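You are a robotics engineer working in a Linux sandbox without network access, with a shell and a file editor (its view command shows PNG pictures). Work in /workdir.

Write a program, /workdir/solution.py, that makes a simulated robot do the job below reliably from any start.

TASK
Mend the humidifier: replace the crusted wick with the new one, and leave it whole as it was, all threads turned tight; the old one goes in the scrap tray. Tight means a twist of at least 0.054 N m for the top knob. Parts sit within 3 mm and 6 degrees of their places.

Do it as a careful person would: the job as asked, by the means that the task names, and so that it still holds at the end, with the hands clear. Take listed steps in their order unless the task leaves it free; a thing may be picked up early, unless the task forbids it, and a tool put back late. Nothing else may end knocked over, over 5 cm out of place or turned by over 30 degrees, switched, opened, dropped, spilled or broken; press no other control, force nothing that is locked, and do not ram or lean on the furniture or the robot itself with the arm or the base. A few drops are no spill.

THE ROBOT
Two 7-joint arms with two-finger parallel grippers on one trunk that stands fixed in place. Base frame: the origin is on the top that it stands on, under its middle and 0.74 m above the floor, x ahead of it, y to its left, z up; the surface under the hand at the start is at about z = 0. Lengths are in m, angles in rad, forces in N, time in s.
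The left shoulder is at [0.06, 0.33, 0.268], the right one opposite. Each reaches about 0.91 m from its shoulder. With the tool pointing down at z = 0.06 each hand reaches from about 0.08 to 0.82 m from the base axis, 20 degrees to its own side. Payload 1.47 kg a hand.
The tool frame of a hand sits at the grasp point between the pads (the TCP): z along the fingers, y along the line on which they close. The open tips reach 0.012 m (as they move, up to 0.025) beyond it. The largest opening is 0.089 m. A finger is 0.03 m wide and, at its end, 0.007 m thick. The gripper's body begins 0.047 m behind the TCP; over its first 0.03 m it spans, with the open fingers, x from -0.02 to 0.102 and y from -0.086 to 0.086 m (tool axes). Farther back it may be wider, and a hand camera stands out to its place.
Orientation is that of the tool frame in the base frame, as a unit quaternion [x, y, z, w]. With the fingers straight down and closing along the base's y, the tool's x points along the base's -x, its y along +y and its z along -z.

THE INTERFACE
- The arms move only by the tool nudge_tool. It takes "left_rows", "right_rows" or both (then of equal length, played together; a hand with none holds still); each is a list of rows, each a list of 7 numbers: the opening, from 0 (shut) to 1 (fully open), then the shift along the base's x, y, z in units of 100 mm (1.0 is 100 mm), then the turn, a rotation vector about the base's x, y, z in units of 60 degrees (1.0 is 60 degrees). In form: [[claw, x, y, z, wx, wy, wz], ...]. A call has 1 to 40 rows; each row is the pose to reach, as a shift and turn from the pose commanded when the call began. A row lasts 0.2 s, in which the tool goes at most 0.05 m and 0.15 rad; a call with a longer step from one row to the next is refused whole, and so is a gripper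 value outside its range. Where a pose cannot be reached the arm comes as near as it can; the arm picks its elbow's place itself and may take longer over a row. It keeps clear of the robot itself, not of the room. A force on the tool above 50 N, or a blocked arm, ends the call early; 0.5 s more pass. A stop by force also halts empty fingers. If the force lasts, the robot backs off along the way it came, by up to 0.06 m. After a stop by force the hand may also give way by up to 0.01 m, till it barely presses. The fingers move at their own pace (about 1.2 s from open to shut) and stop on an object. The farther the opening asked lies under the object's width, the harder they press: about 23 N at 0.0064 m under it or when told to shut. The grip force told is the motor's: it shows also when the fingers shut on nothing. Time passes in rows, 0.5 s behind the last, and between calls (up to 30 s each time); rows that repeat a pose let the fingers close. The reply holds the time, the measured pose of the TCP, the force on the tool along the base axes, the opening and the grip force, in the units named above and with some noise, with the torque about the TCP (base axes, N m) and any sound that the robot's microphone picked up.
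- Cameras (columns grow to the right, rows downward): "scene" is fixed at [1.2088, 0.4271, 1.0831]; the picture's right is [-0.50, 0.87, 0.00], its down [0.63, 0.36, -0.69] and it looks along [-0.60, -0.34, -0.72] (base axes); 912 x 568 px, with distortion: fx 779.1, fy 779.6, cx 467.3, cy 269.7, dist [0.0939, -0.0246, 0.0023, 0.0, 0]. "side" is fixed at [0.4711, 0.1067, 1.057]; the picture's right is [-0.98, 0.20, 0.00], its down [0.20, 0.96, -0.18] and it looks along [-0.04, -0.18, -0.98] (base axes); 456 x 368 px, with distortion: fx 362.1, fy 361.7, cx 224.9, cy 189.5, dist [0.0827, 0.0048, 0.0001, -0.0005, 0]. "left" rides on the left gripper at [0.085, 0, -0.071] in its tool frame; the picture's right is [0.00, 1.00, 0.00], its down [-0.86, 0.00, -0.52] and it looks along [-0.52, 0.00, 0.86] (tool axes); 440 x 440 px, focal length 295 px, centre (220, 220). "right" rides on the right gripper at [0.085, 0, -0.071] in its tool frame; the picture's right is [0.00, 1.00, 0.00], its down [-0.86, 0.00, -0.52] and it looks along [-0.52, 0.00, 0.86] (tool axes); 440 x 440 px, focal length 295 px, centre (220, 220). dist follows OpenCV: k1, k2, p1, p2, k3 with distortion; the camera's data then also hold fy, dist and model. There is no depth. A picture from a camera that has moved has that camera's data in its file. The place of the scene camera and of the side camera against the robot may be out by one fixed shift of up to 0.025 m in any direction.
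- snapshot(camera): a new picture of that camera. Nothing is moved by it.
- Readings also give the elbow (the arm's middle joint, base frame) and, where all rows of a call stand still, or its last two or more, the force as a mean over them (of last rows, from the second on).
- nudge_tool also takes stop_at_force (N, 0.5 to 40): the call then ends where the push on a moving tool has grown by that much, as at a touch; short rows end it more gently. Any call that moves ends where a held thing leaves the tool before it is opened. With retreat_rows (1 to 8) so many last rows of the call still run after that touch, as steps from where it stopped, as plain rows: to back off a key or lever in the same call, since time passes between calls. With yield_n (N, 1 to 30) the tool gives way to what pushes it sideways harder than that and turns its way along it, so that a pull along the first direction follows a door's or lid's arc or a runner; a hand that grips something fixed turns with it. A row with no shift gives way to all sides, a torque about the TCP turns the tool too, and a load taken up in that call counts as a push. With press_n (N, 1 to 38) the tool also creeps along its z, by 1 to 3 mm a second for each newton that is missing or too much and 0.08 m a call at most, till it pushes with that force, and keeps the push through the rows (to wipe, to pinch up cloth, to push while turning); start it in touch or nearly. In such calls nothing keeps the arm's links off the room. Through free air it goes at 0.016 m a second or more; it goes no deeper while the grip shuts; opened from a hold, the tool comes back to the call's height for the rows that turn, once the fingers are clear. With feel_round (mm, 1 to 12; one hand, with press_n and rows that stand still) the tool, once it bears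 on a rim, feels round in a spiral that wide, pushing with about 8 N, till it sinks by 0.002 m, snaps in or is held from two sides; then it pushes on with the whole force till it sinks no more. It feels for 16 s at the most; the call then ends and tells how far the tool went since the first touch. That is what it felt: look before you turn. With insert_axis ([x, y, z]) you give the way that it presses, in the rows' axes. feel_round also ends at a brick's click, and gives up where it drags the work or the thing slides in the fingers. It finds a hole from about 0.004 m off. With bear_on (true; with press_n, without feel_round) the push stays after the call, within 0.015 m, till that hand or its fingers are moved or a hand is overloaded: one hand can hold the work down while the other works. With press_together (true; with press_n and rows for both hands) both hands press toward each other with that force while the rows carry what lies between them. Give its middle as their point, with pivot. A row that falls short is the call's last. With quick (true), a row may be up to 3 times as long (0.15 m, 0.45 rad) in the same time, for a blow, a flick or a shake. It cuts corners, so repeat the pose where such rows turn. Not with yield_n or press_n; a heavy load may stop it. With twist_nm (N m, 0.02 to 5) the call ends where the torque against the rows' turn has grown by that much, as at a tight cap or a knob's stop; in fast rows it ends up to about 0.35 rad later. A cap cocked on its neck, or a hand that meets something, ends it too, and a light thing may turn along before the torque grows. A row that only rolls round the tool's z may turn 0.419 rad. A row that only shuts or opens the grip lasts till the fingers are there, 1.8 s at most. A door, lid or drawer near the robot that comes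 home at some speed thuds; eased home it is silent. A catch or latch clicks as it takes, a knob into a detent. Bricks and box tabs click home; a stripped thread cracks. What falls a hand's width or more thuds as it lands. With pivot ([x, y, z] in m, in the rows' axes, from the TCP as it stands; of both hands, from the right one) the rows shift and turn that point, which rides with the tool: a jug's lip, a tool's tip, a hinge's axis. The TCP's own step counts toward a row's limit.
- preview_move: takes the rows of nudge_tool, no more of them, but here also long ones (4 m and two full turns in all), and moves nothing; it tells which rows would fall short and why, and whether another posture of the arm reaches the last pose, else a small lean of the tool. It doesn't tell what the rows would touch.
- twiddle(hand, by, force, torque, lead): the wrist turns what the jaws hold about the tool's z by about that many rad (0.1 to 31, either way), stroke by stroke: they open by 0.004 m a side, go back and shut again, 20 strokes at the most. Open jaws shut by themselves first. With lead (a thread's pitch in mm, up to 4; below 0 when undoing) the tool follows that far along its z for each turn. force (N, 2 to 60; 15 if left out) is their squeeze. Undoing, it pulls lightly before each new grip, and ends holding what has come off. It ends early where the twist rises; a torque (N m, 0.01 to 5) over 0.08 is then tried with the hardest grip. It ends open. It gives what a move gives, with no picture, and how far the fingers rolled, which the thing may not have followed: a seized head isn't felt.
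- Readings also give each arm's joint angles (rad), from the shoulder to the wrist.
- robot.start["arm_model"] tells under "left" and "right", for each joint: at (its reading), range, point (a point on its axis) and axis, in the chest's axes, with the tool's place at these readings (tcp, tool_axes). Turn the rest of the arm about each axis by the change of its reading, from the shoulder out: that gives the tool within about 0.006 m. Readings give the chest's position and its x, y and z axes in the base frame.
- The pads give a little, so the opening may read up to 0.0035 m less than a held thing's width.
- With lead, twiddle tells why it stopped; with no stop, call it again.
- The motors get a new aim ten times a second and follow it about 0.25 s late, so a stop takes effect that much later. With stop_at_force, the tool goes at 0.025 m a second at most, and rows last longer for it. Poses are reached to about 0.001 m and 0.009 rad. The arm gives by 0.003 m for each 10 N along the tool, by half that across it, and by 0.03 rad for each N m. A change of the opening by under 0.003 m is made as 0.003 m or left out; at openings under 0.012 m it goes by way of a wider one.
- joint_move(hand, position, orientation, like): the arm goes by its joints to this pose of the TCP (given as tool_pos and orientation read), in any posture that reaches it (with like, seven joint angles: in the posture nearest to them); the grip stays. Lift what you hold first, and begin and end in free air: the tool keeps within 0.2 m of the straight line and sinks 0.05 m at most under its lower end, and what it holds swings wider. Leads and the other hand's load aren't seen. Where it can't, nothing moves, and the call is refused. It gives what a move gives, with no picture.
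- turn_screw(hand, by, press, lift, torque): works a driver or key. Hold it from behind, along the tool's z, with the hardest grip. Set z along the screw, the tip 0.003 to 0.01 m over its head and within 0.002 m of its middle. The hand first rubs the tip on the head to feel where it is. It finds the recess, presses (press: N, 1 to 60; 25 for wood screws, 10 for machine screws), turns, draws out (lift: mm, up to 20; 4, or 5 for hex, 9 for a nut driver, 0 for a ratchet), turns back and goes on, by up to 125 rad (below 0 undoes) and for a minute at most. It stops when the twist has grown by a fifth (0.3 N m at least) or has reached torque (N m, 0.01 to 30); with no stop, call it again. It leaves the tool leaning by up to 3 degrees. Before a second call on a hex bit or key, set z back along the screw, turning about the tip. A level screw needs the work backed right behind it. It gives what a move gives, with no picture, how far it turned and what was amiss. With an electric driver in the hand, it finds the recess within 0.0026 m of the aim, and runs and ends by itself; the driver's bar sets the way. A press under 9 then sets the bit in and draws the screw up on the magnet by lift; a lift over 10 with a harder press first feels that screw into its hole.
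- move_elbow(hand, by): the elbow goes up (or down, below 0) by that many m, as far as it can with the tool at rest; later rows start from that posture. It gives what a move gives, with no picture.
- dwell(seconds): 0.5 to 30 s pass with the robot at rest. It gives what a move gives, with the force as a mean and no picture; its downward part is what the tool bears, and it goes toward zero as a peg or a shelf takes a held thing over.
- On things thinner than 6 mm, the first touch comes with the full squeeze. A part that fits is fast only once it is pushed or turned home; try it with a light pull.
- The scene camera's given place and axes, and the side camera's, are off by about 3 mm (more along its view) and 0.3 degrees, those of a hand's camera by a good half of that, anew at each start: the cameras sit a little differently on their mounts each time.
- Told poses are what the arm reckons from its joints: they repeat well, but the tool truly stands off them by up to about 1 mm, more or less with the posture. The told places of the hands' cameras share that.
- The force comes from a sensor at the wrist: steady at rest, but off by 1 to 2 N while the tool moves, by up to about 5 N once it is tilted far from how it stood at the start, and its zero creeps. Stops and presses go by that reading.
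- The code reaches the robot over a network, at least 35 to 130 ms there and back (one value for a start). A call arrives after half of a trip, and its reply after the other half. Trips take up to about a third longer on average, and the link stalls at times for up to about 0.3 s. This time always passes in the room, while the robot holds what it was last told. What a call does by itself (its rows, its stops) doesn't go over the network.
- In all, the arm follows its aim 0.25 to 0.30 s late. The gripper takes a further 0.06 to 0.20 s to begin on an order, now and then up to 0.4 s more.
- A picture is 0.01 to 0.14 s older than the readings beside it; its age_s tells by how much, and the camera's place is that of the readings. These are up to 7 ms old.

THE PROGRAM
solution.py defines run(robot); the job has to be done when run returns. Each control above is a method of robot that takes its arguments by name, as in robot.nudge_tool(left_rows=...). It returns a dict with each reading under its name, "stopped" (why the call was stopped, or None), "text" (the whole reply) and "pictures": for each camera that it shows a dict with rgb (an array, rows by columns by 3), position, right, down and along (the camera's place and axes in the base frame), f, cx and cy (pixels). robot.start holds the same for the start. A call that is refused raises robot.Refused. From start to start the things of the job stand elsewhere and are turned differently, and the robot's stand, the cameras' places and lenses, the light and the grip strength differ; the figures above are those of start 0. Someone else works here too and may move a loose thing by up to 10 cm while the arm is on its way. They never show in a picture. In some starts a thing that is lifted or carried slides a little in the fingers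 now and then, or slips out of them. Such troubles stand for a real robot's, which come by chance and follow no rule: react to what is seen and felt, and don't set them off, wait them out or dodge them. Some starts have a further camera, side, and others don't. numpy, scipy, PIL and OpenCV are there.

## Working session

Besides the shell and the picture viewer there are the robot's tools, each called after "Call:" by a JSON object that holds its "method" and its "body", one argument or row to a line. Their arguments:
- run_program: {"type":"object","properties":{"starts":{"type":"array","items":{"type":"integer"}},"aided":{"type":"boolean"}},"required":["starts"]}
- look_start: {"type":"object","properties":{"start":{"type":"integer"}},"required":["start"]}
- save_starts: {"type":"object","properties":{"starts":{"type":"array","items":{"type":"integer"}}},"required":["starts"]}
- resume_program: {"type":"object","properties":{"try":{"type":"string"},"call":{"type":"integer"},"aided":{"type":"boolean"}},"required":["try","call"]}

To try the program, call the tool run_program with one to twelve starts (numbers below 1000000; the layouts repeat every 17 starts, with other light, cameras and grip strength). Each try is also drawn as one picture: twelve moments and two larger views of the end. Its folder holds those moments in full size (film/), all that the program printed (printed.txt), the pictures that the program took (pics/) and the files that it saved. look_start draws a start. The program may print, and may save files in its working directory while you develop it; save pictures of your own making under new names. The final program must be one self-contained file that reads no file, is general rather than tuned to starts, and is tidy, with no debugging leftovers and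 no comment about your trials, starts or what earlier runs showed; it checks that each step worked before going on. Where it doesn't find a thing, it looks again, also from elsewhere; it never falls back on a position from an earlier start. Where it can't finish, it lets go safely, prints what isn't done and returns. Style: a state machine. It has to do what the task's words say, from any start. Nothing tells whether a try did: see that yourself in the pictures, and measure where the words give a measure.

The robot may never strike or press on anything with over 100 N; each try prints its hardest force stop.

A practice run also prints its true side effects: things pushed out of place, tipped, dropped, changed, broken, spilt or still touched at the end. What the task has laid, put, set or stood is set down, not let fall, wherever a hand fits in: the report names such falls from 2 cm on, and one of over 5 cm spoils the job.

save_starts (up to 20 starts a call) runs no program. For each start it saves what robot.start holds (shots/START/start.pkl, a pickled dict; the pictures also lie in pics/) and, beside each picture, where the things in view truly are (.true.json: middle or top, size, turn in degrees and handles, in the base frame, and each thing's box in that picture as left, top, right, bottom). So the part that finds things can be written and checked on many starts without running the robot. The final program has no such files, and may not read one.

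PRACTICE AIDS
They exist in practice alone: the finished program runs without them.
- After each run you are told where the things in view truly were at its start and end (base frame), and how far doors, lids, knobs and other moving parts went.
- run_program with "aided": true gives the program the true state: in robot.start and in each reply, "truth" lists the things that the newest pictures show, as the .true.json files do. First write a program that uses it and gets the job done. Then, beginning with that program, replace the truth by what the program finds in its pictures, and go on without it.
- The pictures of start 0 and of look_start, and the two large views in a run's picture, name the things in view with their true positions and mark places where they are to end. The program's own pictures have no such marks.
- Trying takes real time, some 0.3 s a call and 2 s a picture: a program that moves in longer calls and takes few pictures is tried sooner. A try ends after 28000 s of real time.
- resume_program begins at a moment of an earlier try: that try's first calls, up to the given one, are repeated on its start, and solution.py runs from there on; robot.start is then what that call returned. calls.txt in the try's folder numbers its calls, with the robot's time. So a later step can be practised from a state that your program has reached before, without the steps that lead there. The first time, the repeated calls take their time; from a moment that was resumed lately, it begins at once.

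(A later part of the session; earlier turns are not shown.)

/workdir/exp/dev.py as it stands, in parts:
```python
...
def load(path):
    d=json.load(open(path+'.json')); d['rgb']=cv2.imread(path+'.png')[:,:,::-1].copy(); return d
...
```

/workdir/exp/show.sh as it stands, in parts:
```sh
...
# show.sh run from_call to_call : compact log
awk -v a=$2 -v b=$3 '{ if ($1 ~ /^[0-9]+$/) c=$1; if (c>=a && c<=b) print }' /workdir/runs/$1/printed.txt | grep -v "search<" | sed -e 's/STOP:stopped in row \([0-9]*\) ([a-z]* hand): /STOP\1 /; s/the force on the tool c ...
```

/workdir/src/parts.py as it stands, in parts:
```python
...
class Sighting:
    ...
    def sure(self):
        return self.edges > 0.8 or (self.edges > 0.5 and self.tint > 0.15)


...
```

```bash
cd /workdir && for s in 1 11 13 14; do echo "=== start $s"; grep -n -B7 -A14 "has left the fingers" runs/013_start$s/printed.txt | grep -v "search<" | sed -e 's/   */ /g' | cut -c1-230; done | head -150
```

```text
=== start 1
169- 122 t196.2 l n10 p[612.3 3.4 222.8] miss[-0.7 -0.1 0.1] az15 sw46 ti14 F[ 0.7 -0.5 0.6] Tz0.05 o35.6 [travel<take]
170- see p123 humidifier [621.7 5.8 9. ] d[0.6 0.1 0. ] lean 0.1 e0.93 c0.22 ERR [ 0.4 -0. ] z 0.0 ttilt 0 [find<find_base<find_mounted]
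171- 124 t198.2 l n6 p[613.1 3.5 181.9] miss[-0.3 -0.3 -0.6] az15 sw45 ti40 F[-0.2 -0.2 0.9] Tz0.08 o46.8 [take<take_off]
172- see p125 humidifier [621.4 5.3 8.8] d[ 0. -0.7 -0.2] lean 0.1 e0.92 c0.10 ERR [ 0.5 -0.5] z -0.2 ttilt 0 [find<find_base<find_mounted]
173- 126 t200.9 l n5 p[613.3 3.7 132.6] miss[-0.1 0.3 0.1] az15 sw45 ti40 F[-0.2 -0.3 0.9] Tz0.08 o46.8 stop_ [take<take_off]
174- 127 t202.8 l n1 p[613.2 3.7 132.5] miss[-0.2 0.3 0. ] az15 sw45 ti40 F[-0.1 -0.3 0.8] Tz0.09 o31.2 [grip<grip]
175- 128 t204.1 l n8 p[613.2 3.6 185.1] miss[ -0.2 0.2 -52.5] az15 sw45 ti40 F[-0.3 -0.7 1.1] Tz0.11 o23.7 STOP:stopped in row 5 (left hand): the held thing left the tool; the commanded pose is now the measured one [lift<take_off]
176:Setback: the fan has left the fingers.
177-== recover call 128 t204 cpu5 held=fan stack=2
178- SLIP truth {'name': 'fan cartridge', 'centre': [0.621, 0.006, 0.104], 'size': [0.076, 0.078, 0.024], 'yaw': -148.0, 'tilt': 0, 'foot_top_z': [0.092, 0.116]} last [621.4 5.7 144.6]
179- 131 t207.6 l n4 p[613.3 3.7 223.2] miss[-0.1 0.3 0.3] az15 sw46 ti40 F[-0.2 -0.2 0.7] Tz0.08 o47.6 [recover<run]
180- 132 t209.0 l n4 p[612.8 3.3 221.3] miss[-0.6 -0.1 -0.2] az15 sw45 ti14 F[-0.3 -0.4 0. ] Tz0.04 o47.6 [travel<recover]
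181- see p133 humidifier [621.4 5.7 9.1] d[-0. 0.2 0.1] lean 0.0 e0.80 c0.22 ERR [ 0.4 -0.3] z 0.1 ttilt 0 [find<find_base<recover]
182- see p133 fan [621.6 5.7 91.8] d[ 0.2 -0. -0.2] lean 0.0 e0.89 c0.56 ERR [ 0.6 -0.3] z -0.2 ttilt 0 [recover<run<run]
183-== take_off call 133 t209 cpu5 held=None stack=3
184- 135 t210.1 l n1 p[613.1 3.5 221.6] miss[-0.2 -0.1 0.1] az15 sw45 ti14 F[ 0.2 -0.2 0.7] Tz0.03 o47.6 [travel<take]
185- see p136 humidifier [621.8 6.1 8.9] d[ 0.4 0.4 -0.1] lean 0.1 e0.93 c0.22 ERR [ 0.6 -0.1] z -0.1 ttilt 0 [find<find_base<find_mounted]
186- 137 t212.0 l n6 p[613.3 4. 181.7] miss[-0.2 0.2 -0.8] az15 sw46 ti40 F[ 0.1 -0.2 0.8] Tz0.07 o47.6 [take<take_off]
187- see p138 humidifier [621.7 5.7 8.9] d[ 0.2 -0.2 -0.1] lean 0.1 e0.91 c0.10 ERR [ 0.7 -0.1] z -0.1 ttilt 0 [find<find_base<find_mounted]
188- 139 t214.7 l n5 p[613.1 3.8 132.7] miss[-0.5 0. 0.2] az15 sw45 ti40 F[-0.1 -0.4 0.8] Tz0.09 o47.6 stop_ [take<take_off]
189- 140 t216.7 l n1 p[613.1 3.8 132.7] miss[-0.5 0. 0.2] az15 sw45 ti40 F[ 0. -0.2 1. ] Tz0.07 o31.2 [grip<grip]
190- 141 t218.9 l n8 p[613.2 4.2 238.4] miss[-0.4 0.4 0.4] az15 sw46 ti40 F[ 0.1 -0.4 0.4] Tz0.11 o31.2 [lift<take_off]
--
410- 311 t442.9 l n5 p[720.4 220.6 30.5] miss[-0.3 0.3 0.6] az36 sw45 ti0 F[ 0.5 -0.3 0.2] Tz0.01 o40.0 stop_ [take<fetch]
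411- 312 t444.8 l n1 p[720.4 220.8 30.2] miss[-0.3 0.5 0.3] az36 sw45 ti0 F[ 0.7 -0.3 0.6] Tz0.01 o23.7 [grip<grip]
412- 313 t448.2 l n14 p[720.4 220.3 226.7] miss[-0.3 -0. -0.7] az36 sw45 ti0 F[ 0.7 -0.4 -0.2] Tz0.01 o23.7 [lift<fetch]
413- see p314 deflector [719.4 219.6 196.3] d[-0.9 -0.6 -0.2] lean 0.3 e0.84 c0.62 ERR [0.4 0.6] z -0.7 ttilt 0 [measure_hold<look<lift]
414- see p314 deflector [719.4 219.6 196.4] d[-0.9 -0.6 -0.1] lean 0.2 e0.83 c0.62 ERR [0.4 0.5] z -0.6 ttilt 0 [measure_hold<look<lift]
415-== mount call 314 t448 cpu9 held=deflector stack=5
416- 316 t449.9 l n8 p[658.6 87.5 228. ] miss[37. 81.6 0.3] az23 sw45 ti0 F[ 0.8 -0.1 0.3] Tz0.00 o15.6 STOP:stopped in row 6 (left hand): the held thing left the tool; the commanded pose is now the measured one SOUND:['heard: thu
417:Setback: the deflector has left the fingers.
418-== recover call 316 t450 cpu9 held=deflector stack=5
419- SLIP truth {'name': 'air deflector', 'centre': [0.682, 0.133, 0.018], 'size': [0.08, 0.08, 0.017], 'yaw': -138.0, 'tilt': 0, 'foot_top_z': [0.009, 0.026]} last [657.6 87. 197.7]
420- 319 t453.0 l n1 p[658.5 87.3 227.9] miss[-0.1 -0.2 -0.1] az23 sw45 ti0 F[ 0.8 -0.1 0.6] Tz0.01 o39.6 [recover<run]
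421- 320 t453.8 l n1 p[658.4 88.2 220.7] miss[-0.2 0.7 -0.3] az23 sw45 ti0 F[ 0.7 -0.1 0.4] Tz0.01 o39.6 [travel<recover]
422- see p321 deflector [667.5 79.4 9.1] d[ 9.9 -7.5 0.1] lean 0.0 e0.12 c0.10 ERR [-14.5 -53.6] z 0.1 ttilt 0 [find<recover<run]
425- see p321 deflector [682.4 133.9 8.2] d[-0.5 -0.3 -0.8] lean 0.0 e0.95 c0.81 ERR [0.4 0.9] z -0.8 ttilt 0 [find<recover<run]
426-== fetch call 321 t454 cpu9 held=None stack=5
427- 323 t455.0 l n2 p[682.1 134.4 220.5] miss[-0.3 0.5 -0.4] az17 sw35 ti0 F[ 0.6 -0.1 0.4] Tz0.00 o39.6 [travel<take]
428- see p324 deflector [682.9 133.3 7.8] d[ 0.5 -0.6 -0.4] lean 0.0 e0.97 c0.76 ERR [0.9 0.3] z -1.2 ttilt 0 [find<find_lying<take]
429- 325 t457.0 l n6 p[682.6 133.3 88.8] miss[-0.3 -0. -0.1] az17 sw35 ti0 F[ 0.4 0. -0.1] Tz0.01 o39.6 [take<fetch]
430- see p326 deflector [683.4 133.5 8.5] d[ 0.5 0.2 -0.5] lean 0.0 e0.92 c0.75 ERR [1.4 0.5] z -0.5 ttilt 0 [find<find_lying<take]
431- 327 t459.8 l n5 p[683.4 133.1 39.1] miss[ 0. -0.4 0.2] az17 sw35 ti0 F[ 0.4 -0.2 0.3] Tz0.01 o39.6 stop_ [take<fetch]
=== start 11
281- 215 t332.3 l n10 p[576.5 233. 222.4] miss[-1. 0.4 -0.2] az25 sw35 ti15 F[ 0.1 -0.3 0.1] Tz0.06 o36.8 [travel<take]
282- see p216 fan [585.6 236.3 -0.1] d[ 0.5 0.3 -0.1] lean 0.0 e0.92 c0.64 ERR [1.6 0.3] z -0.1 ttilt 0 [find<find_lying<take]
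283- 217 t334.8 l n9 p[577.4 233.2 90.1] miss[-0.6 0.4 -0.4] az25 sw35 ti40 F[-0.4 0. 0.2] Tz0.07 o46.8 [take<fetch]
284- see p218 fan [585.1 236.3 -0.2] d[-0.4 -0. -0.2] lean 0.0 e0.83 c0.31 ERR [1.1 0.3] z -0.2 ttilt 0 [find<find_lying<take]
285- 219 t337.6 l n5 p[577.4 233.7 40.7] miss[-0.2 0.9 0.2] az25 sw35 ti40 F[-0.1 0. 0. ] Tz0.09 o46.8 stop_ [take<fetch]
286- 220 t339.0 l n1 p[577.3 233.6 40.8] miss[-0.3 0.8 0.3] az25 sw35 ti40 F[-0.1 0.1 0.3] Tz0.08 o31.6 [grip<grip]
287- 221 t340.4 l n14 p[576.9 233.1 103.2] miss[ -0.7 0.3 -134.7] az25 sw35 ti40 F[-0.2 -0.1 0. ] Tz0.10 o22.8 STOP:stopped in row 5 (left hand): the held thing left the tool; the commanded pose is now the measured one [lift<fetch
288:Setback: the fan has left the fingers.
289-== recover call 221 t340 cpu7 held=fan stack=2
290- SLIP truth {'name': 'fan cartridge', 'centre': [0.599, 0.263, 0.012], 'size': [0.076, 0.078, 0.024], 'yaw': 155.0, 'tilt': 0, 'foot_top_z': [0.0, 0.024]} last [584.4 236.6 62.4]
291- 224 t344.7 l n6 p[576.3 232.7 222.5] miss[-1.3 -0.1 -0.4] az25 sw35 ti40 F[-0.2 -0.3 0.2] Tz0.11 o46.8 [recover<run]
292- 225 t346.1 l n4 p[576.9 233.4 221.9] miss[-0.7 0.6 0.3] az24 sw35 ti14 F[ 0. -0.2 -0.1] Tz0.05 o46.8 [travel<recover]
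293- see p226 fan [589.6 237.5 0. ] d[5.2 0.9 0. ] lean 0.0 e0.19 c0.30 ERR [ -9.4 -25.5] z 0.0 ttilt 0 [find<recover<run]
296- see p226 fan [599.2 262.1 -0.1] d[-0.3 -0.2 -0.1] lean 0.0 e0.90 c0.60 ERR [ 0.2 -0.9] z -0.1 ttilt 0 [find<recover<run]
297-== fetch call 226 t346 cpu7 held=None stack=2
298- 228 t347.2 l n1 p[591.1 258.4 222. ] miss[-0.6 -0.3 0.4] az24 sw32 ti14 F[-0.1 -0.2 0.2] Tz0.05 o46.8 [travel<take]
299- see p229 fan [599.6 263. -0.4] d[ 0.4 0.9 -0.2] lean 0.0 e0.92 c0.59 ERR [0.6 0. ] z -0.4 ttilt 0 [find<find_lying<take]
300- 230 t349.8 l n9 p[591.9 259.5 91.2] miss[-0.1 -0. 0.7] az25 sw32 ti40 F[ 0. -0.3 0.3] Tz0.11 o46.8 [take<fetch]
301- see p231 fan [602.6 268.6 0.1] d[3. 5.5 0.1] lean 0.0 e0.24 c0.41 ERR [-11.4 -52.4] z 0.1 ttilt 0 [find<find_lying<take]
--
318- 239 t359.8 l n2 p[606.7 324. 222.5] miss[-0.6 0.6 0.9] az25 sw25 ti14 F[ 0.2 0.3 -0.2] Tz0.05 o46.8 [travel<take]
319- see p240 fan [616.1 327.3 -0.2] d[ 1.2 0.4 -0.2] lean 0.0 e0.94 c0.60 ERR [1.1 0.3] z -0.2 ttilt 0 [find<find_lying<take]
320- 241 t362.4 l n9 p[608.1 324.1 91.1] miss[-0.4 0.2 0.6] az25 sw25 ti40 F[0.3 0.1 0.2] Tz0.09 o46.8 [take<fetch]
321- see p242 fan [615.9 327. -0.7] d[-0.1 -0.4 -0.7] lean 0.0 e0.79 c0.31 ERR [ 0.9 -0. ] z -0.7 ttilt 0 [find<find_lying<take]
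322- 243 t365.1 l n5 p[607.6 323.6 40.8] miss[-0.8 0.1 0.3] az25 sw25 ti40 F[-0.3 0.3 0.1] Tz0.05 o46.8 stop_ [take<fetch]
323- 244 t367.0 l n1 p[607.6 323.5 40.8] miss[-0.8 0. 0.3] az25 sw25 ti40 F[-0.4 0.1 0.3] Tz0.07 o31.6 [grip<grip]
324- 245 t368.7 l n14 p[607.1 323.8 113.4] miss[ -1.3 0.3 -124.6] az25 sw25 ti40 F[-0.2 0.4 -0.4] Tz0.05 o23.6 STOP:stopped in row 6 (left hand): the held thing left the tool; the commanded pose is now the measured one [lift<fetch
325:Setback: the fan has left the fingers.
326-== recover call 245 t369 cpu8 held=fan stack=2
327- SLIP truth {'name': 'fan cartridge', 'centre': [0.598, 0.342, 0.012], 'size': [0.076, 0.078, 0.024], 'yaw': 159.0, 'tilt': 0, 'foot_top_z': [0.0, 0.024]} last [615.1 327.7 72.6]
328- 248 t372.6 l n6 p[606.2 323.5 222.9] miss[-2.2 0. 0. ] az25 sw25 ti40 F[0.1 0. 0.4] Tz0.09 o46.4 [recover<run]
329- 249 t374.2 l n4 p[607.6 323.8 221.8] miss[-0.8 0.3 0.2] az24 sw25 ti14 F[-0.1 0.1 0.1] Tz0.05 o46.8 [travel<recover]
330- see p250 fan [609.5 324.6 -0. ] d[-5.6 -3. -0. ] lean 0.0 e0.20 c0.50 ERR [ 11.5 -17.4] z -0.0 ttilt 0 [find<recover<run]
333- see p250 fan [598.8 341.5 -0.2] d[-0.2 -0.1 -0.2] lean 0.0 e0.92 c0.62 ERR [ 0.8 -0.5] z -0.2 ttilt 0 [find<recover<run]
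334-== fetch call 250 t374 cpu8 held=None stack=2
335- 252 t375.3 l n1 p[590.3 338.1 222. ] miss[-0.9 0.1 0.4] az24 sw23 ti14 F[ 0. 0.2 -0.1] Tz0.04 o46.8 [travel<take]
336- see p253 fan [599. 341.8 -0.3] d[ 0.2 0.3 -0.2] lean 0.0 e0.92 c0.64 ERR [ 1. -0.2] z -0.3 ttilt 0 [find<find_lying<take]
337- 254 t378.0 l n9 p[590.2 338.4 90.6] miss[-1.2 0.1 0.1] az25 sw24 ti40 F[0. 0. 0.1] Tz0.09 o46.8 [take<fetch]
338- see p255 fan [599.1 341.1 -0.5] d[ 0.1 -0.7 -0.5] lean 0.0 e0.89 c0.29 ERR [ 1.1 -0.9] z -0.5 ttilt 0 [find<find_lying<take]
339- 256 t380.7 l n5 p[590.8 337.7 40.9] miss[-0.7 0.1 0.4] az25 sw24 ti39 F[-0.2 0.2 0. ] Tz0.06 o46.4 stop_ [take<fetch]
=== start 13
330- 249 t374.6 l n11 p[524.6 220.7 221.6] miss[-0.1 0.8 0.3] az32 sw45 ti0 F[-0.3 -0.1 0.1] Tz0.00 o36.0 [travel<take]
331- see p250 housing [524.7 220.1 -0.2] d[ 0.1 0.2 -0.2] lean 0.2 e0.93 c0.57 ERR [-0.1 0.1] z -0.2 ttilt 0 [find<find_lying<take]
332- 251 t376.4 l n3 p[525.2 220.6 173.6] miss[ 0.5 0.5 -0.2] az32 sw45 ti0 F[-0.3 -0.2 0.3] Tz-0.01 o44.0 [take<fetch]
333- see p252 housing [525. 220.3 -0.6] d[ 0.3 0.2 -0.6] lean 0.1 e0.87 c0.57 ERR [0.1 0.3] z -0.6 ttilt 0 [find<find_lying<take]
334- 253 t379.1 l n5 p[525.4 220.7 123.6] miss[ 0.4 0.4 -0.2] az32 sw45 ti0 F[-0.2 -0.2 0. ] Tz-0.01 o44.0 stop_ [take<fetch]
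335- 254 t381.1 l n1 p[525.3 220.8 123.7] miss[ 0.3 0.5 -0.1] az32 sw45 ti0 F[-0.1 -0.2 0. ] Tz-0.01 o28.1 [grip<grip]
336- 255 t382.6 l n14 p[525. 220.8 193.9] miss[ -0. 0.5 -126.8] az32 sw45 ti0 F[-0.3 0.1 -0.5] Tz-0.01 o19.6 STOP:stopped in row 6 (left hand): the held thing left the tool; the commanded pose is now the measured one [lift<fetch]
337:Setback: the housing has left the fingers.
338-== recover call 255 t383 cpu8 held=housing stack=4
339- SLIP truth {'name': 'humidifier housing', 'centre': [0.556, 0.22, 0.055], 'size': [0.124, 0.124, 0.11], 'yaw': -180.0, 'tilt': 0, 'foot_top_z': [0.0, 0.11]} last [524.7 220.3 70.2]
340- 258 t386.2 l n3 p[524.6 220.9 222.3] miss[-0.4 0.6 0.3] az32 sw45 ti0 F[-0.3 -0.2 0. ] Tz-0.02 o43.5 [recover<run]
341- 259 t387.0 l n1 p[524.7 220.9 219.9] miss[-0.3 0.6 -0.6] az32 sw45 ti0 F[-0.4 -0.1 0.5] Tz-0.01 o43.5 [travel<recover]
342- see p260 housing [534. 218.9 0.2] d[ 9.4 -1.4 0.2] lean 0.0 e0.23 c0.49 ERR [-22. -1.1] z 0.2 ttilt 0 [find<recover<run]
344- see p260 housing [556.2 220.5 -0.3] d[-0. -0. -0.3] lean 0.1 e0.92 c0.51 ERR [0.3 0.5] z -0.3 ttilt 0 [find<recover<run]
345-== fetch call 260 t387 cpu8 held=None stack=4
346- 262 t388.2 l n1 p[556.1 220.9 220.8] miss[-0.1 0.4 0.3] az32 sw44 ti0 F[0.1 0. 0.2] Tz-0.01 o43.5 [travel<take]
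347- see p263 housing [556.4 220.4 -0.2] d[ 0.1 -0.1 0.1] lean 0.1 e0.93 c0.49 ERR [0.5 0.4] z -0.2 ttilt 0 [find<find_lying<take]
348- 264 t389.6 l n3 p[556.4 221.1 173.8] miss[0. 0.7 0. ] az32 sw44 ti0 F[-0.3 -0.2 0.2] Tz-0.01 o43.5 [take<fetch]
349- see p265 housing [556.1 220.5 -0.6] d[-0.2 0.1 -0.6] lean 0.1 e0.88 c0.46 ERR [0.2 0.5] z -0.6 ttilt 0 [find<find_lying<take]
350- 266 t392.3 l n5 p[556.1 220.8 123.4] miss[-0. 0.3 -0.4] az32 sw44 ti0 F[-0.1 -0.3 0.2] Tz-0.01 o43.5 stop_ [take<fetch]
351- 267 t394.3 l n1 p[556.1 220.8 123.4] miss[-0. 0.3 -0.4] az32 sw44 ti0 F[-0.3 -0.1 0.3] Tz0.01 o28.1 [grip<grip]
=== start 14
335- 259 t370.4 l n9 p[587.4 280.6 221.3] miss[1.6 0.1 0. ] az40 sw45 ti0 F[-0.6 0.2 0.4] Tz0.00 o35.9 [travel<take]
336- see p260 housing [586.1 281. -0.2] d[ 0.3 0.5 -0.2] lean 0.1 e0.92 c0.50 ERR [0. 0.9] z -0.2 ttilt 0 [find<find_lying<take]
337- 261 t371.9 l n3 p[587.3 280.5 174.1] miss[ 1.2 -0.5 0.3] az40 sw45 ti0 F[-0.4 -0.4 0.8] Tz0.00 o44.1 [take<fetch]
338- see p262 housing [585.9 280.5 -0.1] d[-0.2 -0.5 -0.1] lean 0.1 e0.89 c0.58 ERR [-0.2 0.5] z -0.1 ttilt 0 [find<find_lying<take]
339- 263 t374.6 l n5 p[586.9 280.3 123.4] miss[ 1. -0.2 -0.4] az40 sw45 ti0 F[-0.6 -0.2 0.7] Tz0.00 o44.1 stop_ [take<fetch]
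340- 264 t376.5 l n1 p[586.8 280.3 123.4] miss[ 0.9 -0.2 -0.4] az40 sw45 ti0 F[-0.5 -0.2 0.7] Tz-0.01 o27.9 [grip<grip]
341- 265 t378.1 l n14 p[586.9 279.9 201.3] miss[ 1. -0.6 -119.2] az40 sw45 ti0 F[-0.3 -0.2 0.7] Tz0.00 o19.5 STOP:stopped in row 6 (left hand): the held thing left the tool; the commanded pose is now the measured one [lift<fetch]
342:Setback: the housing has left the fingers.
343-== recover call 265 t378 cpu8 held=housing stack=4
344- SLIP truth {'name': 'humidifier housing', 'centre': [0.584, 0.273, 0.055], 'size': [0.124, 0.124, 0.11], 'yaw': -171.0, 'tilt': 0, 'foot_top_z': [0.0, 0.11]} last [586.7 279.7 77.9]
345- 268 t381.3 l n3 p[586.2 280. 222.2] miss[ 0.3 -0.5 0.2] az40 sw45 ti0 F[-0.1 -0.4 0.7] Tz0.01 o43.7 [recover<run]
346- 269 t382.1 l n1 p[586.7 279.9 220.9] miss[ 0.8 -0.6 0.4] az40 sw45 ti0 F[-0.4 -0.2 0.6] Tz0.00 o43.7 [travel<recover]
347- see p270 housing [584.2 273.2 -0.1] d[-2.4 -6.5 -0.1] lean 0.0 e0.90 c0.48 ERR [0.2 0.1] z -0.1 ttilt 0 [find<recover<run]
348-== fetch call 270 t382 cpu8 held=None stack=4
349- 272 t383.1 l n1 p[585.2 272.7 220.7] miss[ 1. -0.5 0.2] az40 sw46 ti0 F[-0.4 -0.5 0.5] Tz0.00 o43.7 [travel<take]
350- see p273 housing [584.1 272.9 -0.3] d[-0.1 -0.3 -0.2] lean 0.0 e0.90 c0.44 ERR [ 0.1 -0.1] z -0.3 ttilt 0 [find<find_lying<take]
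351- 274 t384.4 l n3 p[585.4 272.4 173.9] miss[ 1.3 -0.5 0.1] az40 sw46 ti0 F[-0.5 -0.3 0.7] Tz0.00 o43.7 [take<fetch]
352- see p275 housing [584.2 272.8 0. ] d[ 0.1 -0.1 0. ] lean 0.0 e0.87 c0.50 ERR [ 0.2 -0.2] z 0.0 ttilt 0 [find<find_lying<take]
353- 276 t387.1 l n5 p[585. 272.3 123.9] miss[ 0.8 -0.5 0.1] az40 sw46 ti0 F[-0.3 -0.3 0.5] Tz0.00 o43.3 stop_ [take<fetch]
354- 277 t389.0 l n1 p[585.1 272.3 123.9] miss[ 0.9 -0.5 0.1] az40 sw46 ti0 F[-0.3 -0.3 0.6] Tz0.01 o27.9 [grip<grip]
355- 278 t392.4 l n14 p[585. 271.9 320.4] miss[ 0.8 -0.9 -0.5] az40 sw46 ti0 F[-0.4 -0.1 -0.5] Tz0.00 o27.9 [lift<fetch]
356- see p279 housing [584.5 271.9 196.5] d[ 0.1 0.1 -0. ] lean 0.1 e0.86 c0.46 ERR [0.6 0.8] z -0.5 ttilt 0 [measure_hold<look<lift]
```

```bash
cd /workdir && sed -n 297,320p runs/013_start11/printed.txt | sed -e 's/   */ /g' | cut -c1-220; for s in 1 10 13; do echo "=== start $s"; grep -n -B9 -A3 "stands elsewhere" runs/013_start$s/printed.txt | sed -e 's/   */ /g' | cut -c1-200; done
```

```text
== fetch call 226 t346 cpu7 held=None stack=2
 228 t347.2 l n1 p[591.1 258.4 222. ] miss[-0.6 -0.3 0.4] az24 sw32 ti14 F[-0.1 -0.2 0.2] Tz0.05 o46.8 [travel<take]
 see p229 fan [599.6 263. -0.4] d[ 0.4 0.9 -0.2] lean 0.0 e0.92 c0.59 ERR [0.6 0. ] z -0.4 ttilt 0 [find<find_lying<take]
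 230 t349.8 l n9 p[591.9 259.5 91.2] miss[-0.1 -0. 0.7] az25 sw32 ti40 F[ 0. -0.3 0.3] Tz0.11 o46.8 [take<fetch]
 see p231 fan [602.6 268.6 0.1] d[3. 5.5 0.1] lean 0.0 e0.24 c0.41 ERR [-11.4 -52.4] z 0.1 ttilt 0 [find<find_lying<take]
 see p231 fan [602.4 274.7 -0.8] d[ 1.8 1.5 -0.8] lean 0.0 e0.86 c0.29 ERR [-11.6 -46.3] z -0.8 ttilt 0 [search<find<find_lying]
 see p231 fan [602.4 274.7 -0.8] d[ 1.4 0.7 -0.8] lean 0.0 e0.85 c0.29 ERR [-11.6 -46.3] z -0.8 ttilt 0 [search<find<find_lying]
 see p231 fan [740.5 238.1 0.2] d[ 0.9 -1.6 0.2] lean 0.0 e0.18 c0.01 ERR [126.5 -82.9] z 0.2 ttilt 0 [search<find<find_lying]
 see p231 fan [602.2 274.6 -0.7] d[-0.2 -0.1 -0.7] lean 0.0 e0.85 c0.29 ERR [-11.8 -46.4] z -0.7 ttilt 0 [find<find_lying<take]
 232 t352.9 l n5 p[594. 271. 40.8] miss[-0.7 -0.1 0.3] az25 sw31 ti40 F[0.1 0.1 0.4] Tz0.09 o46.8 stop_ [take<fetch]
 233 t354.1 l n1 p[593.9 270.9 40.8] miss[-0.8 -0.2 0.3] az25 sw31 ti40 F[0.3 0.1 0.4] Tz0.09 o22.8 [grip<grip]
 234 t355.3 l n1 p[593.9 270.9 40.7] miss[-0.8 -0.2 0.2] az25 sw31 ti40 F[0.3 0.2 0.3] Tz0.09 o46.8 [grip<grip]
Setback: the fingers missed the fan.
== fetch call 234 t355 cpu8 held=None stack=2
 236 t358.4 l n12 p[594.1 271.1 222. ] miss[-0.6 -0. 0.4] az24 sw31 ti14 F[-0.2 -0.5 0.2] Tz0.06 o46.8 [travel<take]
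 see p237 fan [605.4 282.4 0.1] d[3.2 7.8 0.1] lean 0.0 e0.17 c0.12 ERR [ -9.6 -44.6] z 0.1 ttilt 0 [find<find_lying<take]
 see p237 fan [615. 327.1 -0.4] d[ 0.4 0.5 -0.4] lean 0.0 e0.87 c0.59 ERR [-0. 0.1] z -0.4 ttilt 0 [search<find<find_lying]
 see p237 fan [715.5 265.3 0.9] d[1.1 0.3 0.9] lean 0.0 e0.28 c0.24 ERR [100.5 -61.7] z 0.9 ttilt 0 [search<find<find_lying]
 see p237 fan [614.9 326.9 -0.1] d[-0.1 -0.1 -0.1] lean 0.0 e0.86 c0.59 ERR [-0.1 -0.1] z -0.1 ttilt 0 [find<find_lying<take]
Setback: the fan stands elsewhere.
== fetch call 237 t358 cpu8 held=None stack=2
 239 t359.8 l n2 p[606.7 324. 222.5] miss[-0.6 0.6 0.9] az25 sw25 ti14 F[ 0.2 0.3 -0.2] Tz0.05 o46.8 [travel<take]
 see p240 fan [616.1 327.3 -0.2] d[ 1.2 0.4 -0.2] lean 0.0 e0.94 c0.60 ERR [1.1 0.3] z -0.2 ttilt 0 [find<find_lying<take]
 241 t362.4 l n9 p[608.1 324.1 91.1] miss[-0.4 0.2 0.6] az25 sw25 ti40 F[0.3 0.1 0.2] Tz0.09 o46.8 [take<fetch]
=== start 1
238- 182 t275.9 l n10 p[375.2 -47.6 216.8] miss[-1.3 0.3 -0.9] az-5 sw46 ti14 F[0.5 0.1 0.6] Tz0.01 o67.6 [travel<take]
239- see p183 new wick [380.9 -48.1 8.5] d[-2.4 0.3 -0.5] lean 0.0 e0.75 c0.62 ERR [-0.1 -0.1] z -0.5 ttilt 0 [find<find_lying<take]
240- 184 t278.2 l n8 p[373.2 -47.5 123.4] miss[-0.9 0.1 -0.3] az-5 sw45 ti40 F[ 0. -0.6 0.7] Tz0.11 o67.6 [take<fetch]
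241- see p185 new wick [384.7 -53.6 9.8] d[ 3.9 -5.4 0.8] lean 0.0 e0.24 c0.29 ERR [-3.3 14.4] z 0.8 ttilt 0 [find<find_lying<take]
242- see p185 new wick [402.7 -63.4 9.3] d[-0.9 -0. 0.3] lean 0.0 e0.40 c0.43 ERR [14.7 4.6] z 0.3 ttilt 0 [search<find<find_lying]
243- see p185 new wick [387.1 -60.7 8.5] d[ 1.3 0.7 -0.5] lean 0.1 e0.75 c0.39 ERR [-0.9 7.3] z -0.5 ttilt 0 [search<find<find_lying]
244- see p185 new wick [466.4 -75.1 8.4] d[-3.8 0.5 -0.6] lean 0.0 e0.29 c0.40 ERR [78.4 -7.1] z -0.6 ttilt 0 [search<find<find_lying]
245- see p185 new wick [ 464.4 -164.7 11. ] d[-1.9 4.3 2. ] lean 0.0 e0.31 c0.27 ERR [ 76.4 -96.7] z 2.0 ttilt 0 [search<find<find_lying]
246- see p185 new wick [387.7 -60.6 8.3] d[ 0.6 0. -0.7] lean 0.1 e0.70 c0.39 ERR [-0.3 7.4] z -0.7 ttilt 0 [find<find_lying<take]
247:Setback: the new wick stands elsewhere.
248-== fetch call 185 t278 cpu6 held=None stack=0
249- 187 t280.9 l n9 p[380.8 -60. 218.3] miss[-0.1 0. 0.6] az-5 sw46 ti14 F[ 0.3 -0.3 0.9] Tz0.04 o67.6 [travel<take]
250- see p188 new wick [393.7 -63.1 9.1] d[ 6. -2.5 0.1] lean 0.0 e0.10 c0.00 ERR [-15.3 60.9] z 0.1 ttilt 0 [find<find_lying<take]
251- see p188 new wick [ 410.8 -124.9 7.8] d[ 0.7 -0.2 -1.2] lean 0.0 e0.88 c0.64 ERR [ 1.8 -0.9] z -1.2 ttilt 0 [search<find<find_lying]
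252- see p188 new wick [ 390.9 -178.8 10.2] d[ 0.6 -0.8 1.2] lean 0.0 e0.21 c0.00 ERR [-18.1 -54.8] z 1.2 ttilt 0 [search<find<find_lying]
253- see p188 new wick [ 410.3 -124.6 8.6] d[-0.5 0.3 -0.4] lean 0.0 e0.84 c0.64 ERR [ 1.3 -0.6] z -0.4 ttilt 0 [find<find_lying<take]
254:Setback: the new wick stands elsewhere.
255-== fetch call 188 t281 cpu6 held=None stack=0
256- 190 t282.1 l n2 p[ 403.2 -123.7 216.7] miss[-0.3 -0. -1. ] az-7 sw46 ti14 F[ 0.2 -0.4 0.5] Tz0.04 o67.6 [travel<take]
257- see p191 new wick [ 409.8 -124.2 8.5] d[-0.4 0.4 -0.5] lean 0.0 e0.83 c0.63 ERR [ 0.8 -0.2] z -0.5 ttilt 0 [find<find_lying<take]
=== start 10
206-== fetch call 152 t233 cpu5 held=None stack=0
207- 154 t236.7 r n13 p[584.4 121.6 218.2] miss[ 0.5 -0.2 0.5] az-5 sw45 ti14 F[ 0.7 -0.2 0.1] Tz-0.02 o67.6 [travel<take]
208- see p155 new wick [586.9 118.8 8.7] d[-3.8 -2.5 -0.3] lean 0.0 e0.82 c0.61 ERR [-0.1 0.8] z -0.3 ttilt 0 [find<find_lying<take]
209- 156 t239.1 r n8 p[579.7 119.3 122.8] miss[-0.4 -0. -0.9] az-5 sw46 ti40 F[ 0.9 -0.6 0.5] Tz0.01 o67.6 [take<fetch]
210- see p157 new wick [581.7 118.2 8.8] d[-5.2 -0.6 -0.2] lean 0.0 e0.17 c0.00 ERR [ 35.7 -49.8] z -0.2 ttilt 0 [find<find_lying<take]
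211- see p157 new wick [546.3 167.1 9. ] d[-0.4 -0.3 -0. ] lean 0.0 e0.71 c0.57 ERR [ 0.3 -0.9] z -0.0 ttilt 0 [search<find<find_lying]
212- see p157 new wick [598.5 175.6 8.2] d[-0.2 0.1 -0.8] lean 0.0 e0.18 c0.45 ERR [52.5 7.6] z -0.8 ttilt 0 [search<find<find_lying]
213- see p157 new wick [633.7 218.7 8.8] d[ 2.9 0.1 -0.2] lean 0.0 e0.23 c0.26 ERR [87.7 50.7] z -0.2 ttilt 0 [search<find<find_lying]
214- see p157 new wick [546.3 167.1 9. ] d[-0. 0. -0.] lean 0.0 e0.71 c0.57 ERR [ 0.3 -0.9] z -0.0 ttilt 0 [find<find_lying<take]
215:Setback: the new wick stands elsewhere.
216-== fetch call 157 t239 cpu5 held=None stack=0
217- 159 t241.8 r n9 p[539.8 167. 217.6] miss[ 0.4 -0. -0.1] az1 sw45 ti14 F[ 0.4 -0.1 0. ] Tz-0.02 o67.6 [travel<take]
218- see p160 new wick [541.6 173.2 8.8] d[-4.7 6.1 -0.2] lean 0.0 e0.81 c0.54 ERR [-0.4 0.2] z -0.2 ttilt 0 [find<find_lying<take]
=== start 13
206- see p154 old wick [281. 93.9 61.5] d[ 1.7 0.1 -0.5] lean 0.8 e0.67 c0.32 ERR [2.6 0.8] z 0.5 ttilt 1 [measure_hold<look<set_down]
207- 155 t250.3 l n14 p[273.8 91.5 77.9] miss[-0. -0.6 11.9] az11 sw59 ti40 F[ 0.4 0.3 -0.4] Tz-0.03 o51.7 stop_ STOP:stopped in row 9 (left hand): the force on the tool changed by as much as was aske
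208- 156 t252.3 l n5 p[273.3 92.7 128.2] miss[-0.5 0.6 0.3] az11 sw59 ti40 F[ 0.8 -0.1 -1.2] Tz0.01 o67.7 [let_go<set_down]
209- see p157 old wick [279.2 93.9 13. ] d[-2.2 1.1 0. ] lean 0.0 e0.82 c0.32 ERR [ 0.2 -0.1] z 0.0 ttilt 0 [find<find_lying<set_down]
210-== fetch call 157 t252 cpu6 held=None stack=0
211- 159 t255.2 l n10 p[309.8 -44.9 217.4] miss[ 0.3 -0.3 -0.3] az-11 sw45 ti14 F[ 0.4 -0.1 -0.5] Tz0.00 o67.7 [travel<take]
212- see p160 new wick [324. -41.7 9. ] d[7.8 4.1 0. ] lean 0.0 e0.19 c0.05 ERR [-43. -32.7] z 0.0 ttilt 0 [find<find_lying<take]
213- see p160 new wick [367.8 -8.4 7.3] d[ 0. 0. -1.7] lean 0.0 e0.92 c0.46 ERR [0.8 0.6] z -1.7 ttilt 0 [search<find<find_lying]
214- see p160 new wick [366.9 -8.4 8.5] d[-0.9 -0. -0.5] lean 0.0 e0.93 c0.45 ERR [-0. 0.6] z -0.5 ttilt 0 [find<find_lying<take]
215:Setback: the new wick stands elsewhere.
216-== fetch call 160 t255 cpu6 held=None stack=0
217- 162 t256.5 l n2 p[360.2 -7.4 217.2] miss[ 0.1 0.6 -0.5] az-3 sw45 ti14 F[0.4 0.2 0.1] Tz-0.01 o67.7 [travel<take]
218- see p163 new wick [366.5 -8.9 8.8] d[-0.5 -0.5 -0.2] lean 0.0 e0.83 c0.38 ERR [-0.5 0.1] z -0.2 ttilt 0 [find<find_lying<take]
```

```bash
cd /workdir
cat > exp/stats.py <<'EOF'
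import sys, glob, pickle, numpy as np, collections
rows = collections.defaultdict(list)
for pat in sys.argv[1:]:
    for f in sorted(glob.glob(f'/workdir/runs/{pat}/sights.pkl')):
        for s in pickle.load(open(f, 'rb')):
            if s['why'].startswith('search'): continue
            t = s['true']
            if not t: continue
            p, ax = s['pose']
            h = {'humidifier': .169}.get(s['part'], (t['foot_top_z'][1] - t['foot_top_z'][0]) / 2)
            mid = p + ax[:, 2] * h
            err = np.linalg.norm(mid[:2] - t['centre'][:2]) * 1000
            why = s['why'].replace('find<', '').split('<')
            rows[s['part'], why[0], (len(s['stack'] or []) if s['part'] == 'humidifier' else '')].append((s['edges'], s['tint'], err, (p[2] - t['foot_top_z'][0]) * 1000))
for k in sorted(rows, key=str):
    a = np.array(rows[k]); sure = (a[:, 0] > .8) | ((a[:, 0] > .5) & (a[:, 1] > .15)); g = a[sure] if sure.any() else a
    print('%-12s %-14s %-2s n%4d unsure%3d edges min %.2f p5 %.2f med %.2f | tint min %.2f med %.2f | err med %.1f p95 %.1f max %.1f | z mean %.1f sd %.1f' % (*k, len(a), (~sure).sum(), g[:, 0].min(), np.percentile(g[:, 0], 5), np.median(g[:, 0]), g[:, 1].min(), np.median(g[:, 1]), np.median(g[:, 2]), np.percentile(g[:, 2], 95), g[:, 2].max(), g[:, 3].mean(), g[:, 3].std()))
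EOF
python3 exp/stats.py '013*' '012*'; grep -c "enter_rod" runs/013*/printed.txt | tr '\n' ' '
```

```text
deflector    find_lying        n  48 unsure  0 edges min 0.84 p5 0.88 med 0.94 | tint min 0.73 med 0.84 | err med 1.0 p95 1.7 max 2.2 | z mean -0.9 sd 0.3
deflector    measure_hold      n 158 unsure  0 edges min 0.65 p5 0.68 med 0.75 | tint min 0.47 med 0.65 | err med 0.6 p95 1.3 max 1.7 | z mean 0.1 sd 0.6
deflector    recover           n   2 unsure  1 edges min 0.95 p5 0.95 med 0.95 | tint min 0.81 med 0.81 | err med 1.0 p95 1.0 max 1.0 | z mean -0.8 sd 0.0
fan          find_lying        n  54 unsure  2 edges min 0.74 p5 0.78 med 0.87 | tint min 0.23 med 0.52 | err med 1.3 p95 2.5 max 47.9 | z mean -0.1 sd 0.3
fan          measure_hold      n 198 unsure  3 edges min 0.54 p5 0.59 med 0.68 | tint min 0.16 med 0.40 | err med 1.2 p95 9.4 max 10.5 | z mean 4.0 sd 7.6
fan          recover           n   5 unsure  2 edges min 0.89 p5 0.89 med 0.90 | tint min 0.56 med 0.60 | err med 0.9 p95 1.0 max 1.0 | z mean -0.2 sd 0.0
housing      find_lying        n  50 unsure  0 edges min 0.79 p5 0.83 med 0.87 | tint min 0.37 med 0.53 | err med 0.7 p95 1.2 max 1.6 | z mean -0.3 sd 0.3
housing      measure_hold      n 157 unsure  0 edges min 0.70 p5 0.73 med 0.84 | tint min 0.29 med 0.56 | err med 0.6 p95 1.3 max 1.5 | z mean -0.1 sd 0.5
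housing      recover           n   3 unsure  1 edges min 0.90 p5 0.90 med 0.91 | tint min 0.48 med 0.50 | err med 0.4 p95 0.6 max 0.6 | z mean -0.2 sd 0.1
humidifier   find_base      0  n  45 unsure  0 edges min 0.85 p5 0.88 med 0.92 | tint min 0.09 med 0.45 | err med 0.9 p95 1.5 max 2.0 | z mean 0.1 sd 0.3
humidifier   find_base      1  n  90 unsure  0 edges min 0.87 p5 0.92 med 0.95 | tint min 0.05 med 0.23 | err med 0.7 p95 1.4 max 2.3 | z mean 0.0 sd 0.3
humidifier   find_base      2  n 101 unsure  0 edges min 0.80 p5 0.90 med 0.94 | tint min 0.05 med 0.18 | err med 0.7 p95 1.6 max 1.8 | z mean -0.0 sd 0.3
humidifier   find_base      3  n  79 unsure  0 edges min 0.83 p5 0.85 med 0.92 | tint min 0.05 med 0.24 | err med 0.6 p95 1.5 max 1.9 | z mean -0.0 sd 0.3
humidifier   find_base      4  n  79 unsure  0 edges min 0.81 p5 0.84 med 0.90 | tint min 0.21 med 0.28 | err med 0.7 p95 1.6 max 2.2 | z mean -0.0 sd 0.3
humidifier   find_base      5  n  62 unsure  0 edges min 0.71 p5 0.78 med 0.87 | tint min 0.13 med 0.62 | err med 0.9 p95 1.6 max 2.1 | z mean -0.1 sd 0.3
humidifier   find_base      6  n  46 unsure  0 edges min 0.75 p5 0.77 med 0.85 | tint min 0.23 med 0.38 | err med 0.9 p95 1.6 max 1.9 | z mean -0.1 sd 0.4
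humidifier   find_base      7  n 376 unsure  0 edges min 0.71 p5 0.77 med 0.87 | tint min 0.19 med 0.39 | err med 0.8 p95 2.3 max 3.8 | z mean -0.1 sd 0.9
knob         find_lying        n  46 unsure  0 edges min 0.70 p5 0.78 med 0.89 | tint min 0.66 med 0.78 | err med 0.6 p95 1.2 max 1.6 | z mean 0.0 sd 0.1
knob         measure_hold      n 153 unsure  0 edges min 0.65 p5 0.73 med 0.87 | tint min 0.37 med 0.58 | err med 0.9 p95 1.8 max 2.6 | z mean -0.4 sd 0.7
knob         see_knob          n 273 unsure  0 edges min 0.61 p5 0.77 med 0.85 | tint min 0.49 med 0.66 | err med 0.6 p95 1.5 max 2.4 | z mean -0.1 sd 0.5
new wick     find_lying        n  40 unsure  4 edges min 0.66 p5 0.70 med 0.80 | tint min 0.25 med 0.47 | err med 1.1 p95 2.7 max 7.4 | z mean -0.3 sd 0.4
new wick     measure_hold      n 119 unsure  2 edges min 0.51 p5 0.58 med 0.78 | tint min 0.20 med 0.43 | err med 2.8 p95 7.2 max 8.3 | z mean 3.8 sd 5.9
old wick     find_lying        n  15 unsure  0 edges min 0.69 p5 0.71 med 0.81 | tint min 0.19 med 0.29 | err med 0.8 p95 2.1 max 2.1 | z mean 0.1 sd 0.2
old wick     measure_hold      n  90 unsure  0 edges min 0.52 p5 0.61 med 0.76 | tint min 0.19 med 0.37 | err med 2.5 p95 8.3 max 9.2 | z mean 5.0 sd 6.8
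retainer     find_lying        n  45 unsure  0 edges min 0.78 p5 0.79 med 0.86 | tint min 0.13 med 0.51 | err med 1.1 p95 2.3 max 2.7 | z mean -0.4 sd 0.4
retainer     measure_hold      n 179 unsure  1 edges min 0.55 p5 0.70 med 0.80 | tint min 0.19 med 0.37 | err med 1.7 p95 8.0 max 9.4 | z mean 3.0 sd 5.8
spacer       find_lying        n  46 unsure  0 edges min 0.82 p5 0.83 med 0.92 | tint min 0.34 med 0.57 | err med 0.7 p95 1.5 max 2.0 | z mean -0.1 sd 0.1
spacer       measure_hold      n 152 unsure  2 edges min 0.62 p5 0.67 med 0.86 | tint min 0.15 med 0.32 | err med 0.9 p95 2.1 max 3.9 | z mean -0.6 sd 0.7
runs/013_start1/printed.txt:24 runs/013_start10/printed.txt:32 runs/013_start11/printed.txt:26 runs/013_start12/printed.txt:15 runs/013_start13/printed.txt:17 runs/013_start14/printed.txt:25 runs/013_start3/printed.txt:14 runs/013_start4/printed.txt:25 runs/013_start5/printed.txt:26 runs/013_start6/printed.txt:19 runs/013_start7/printed.txt:15 runs/013_start8/printed.txt:18 
```

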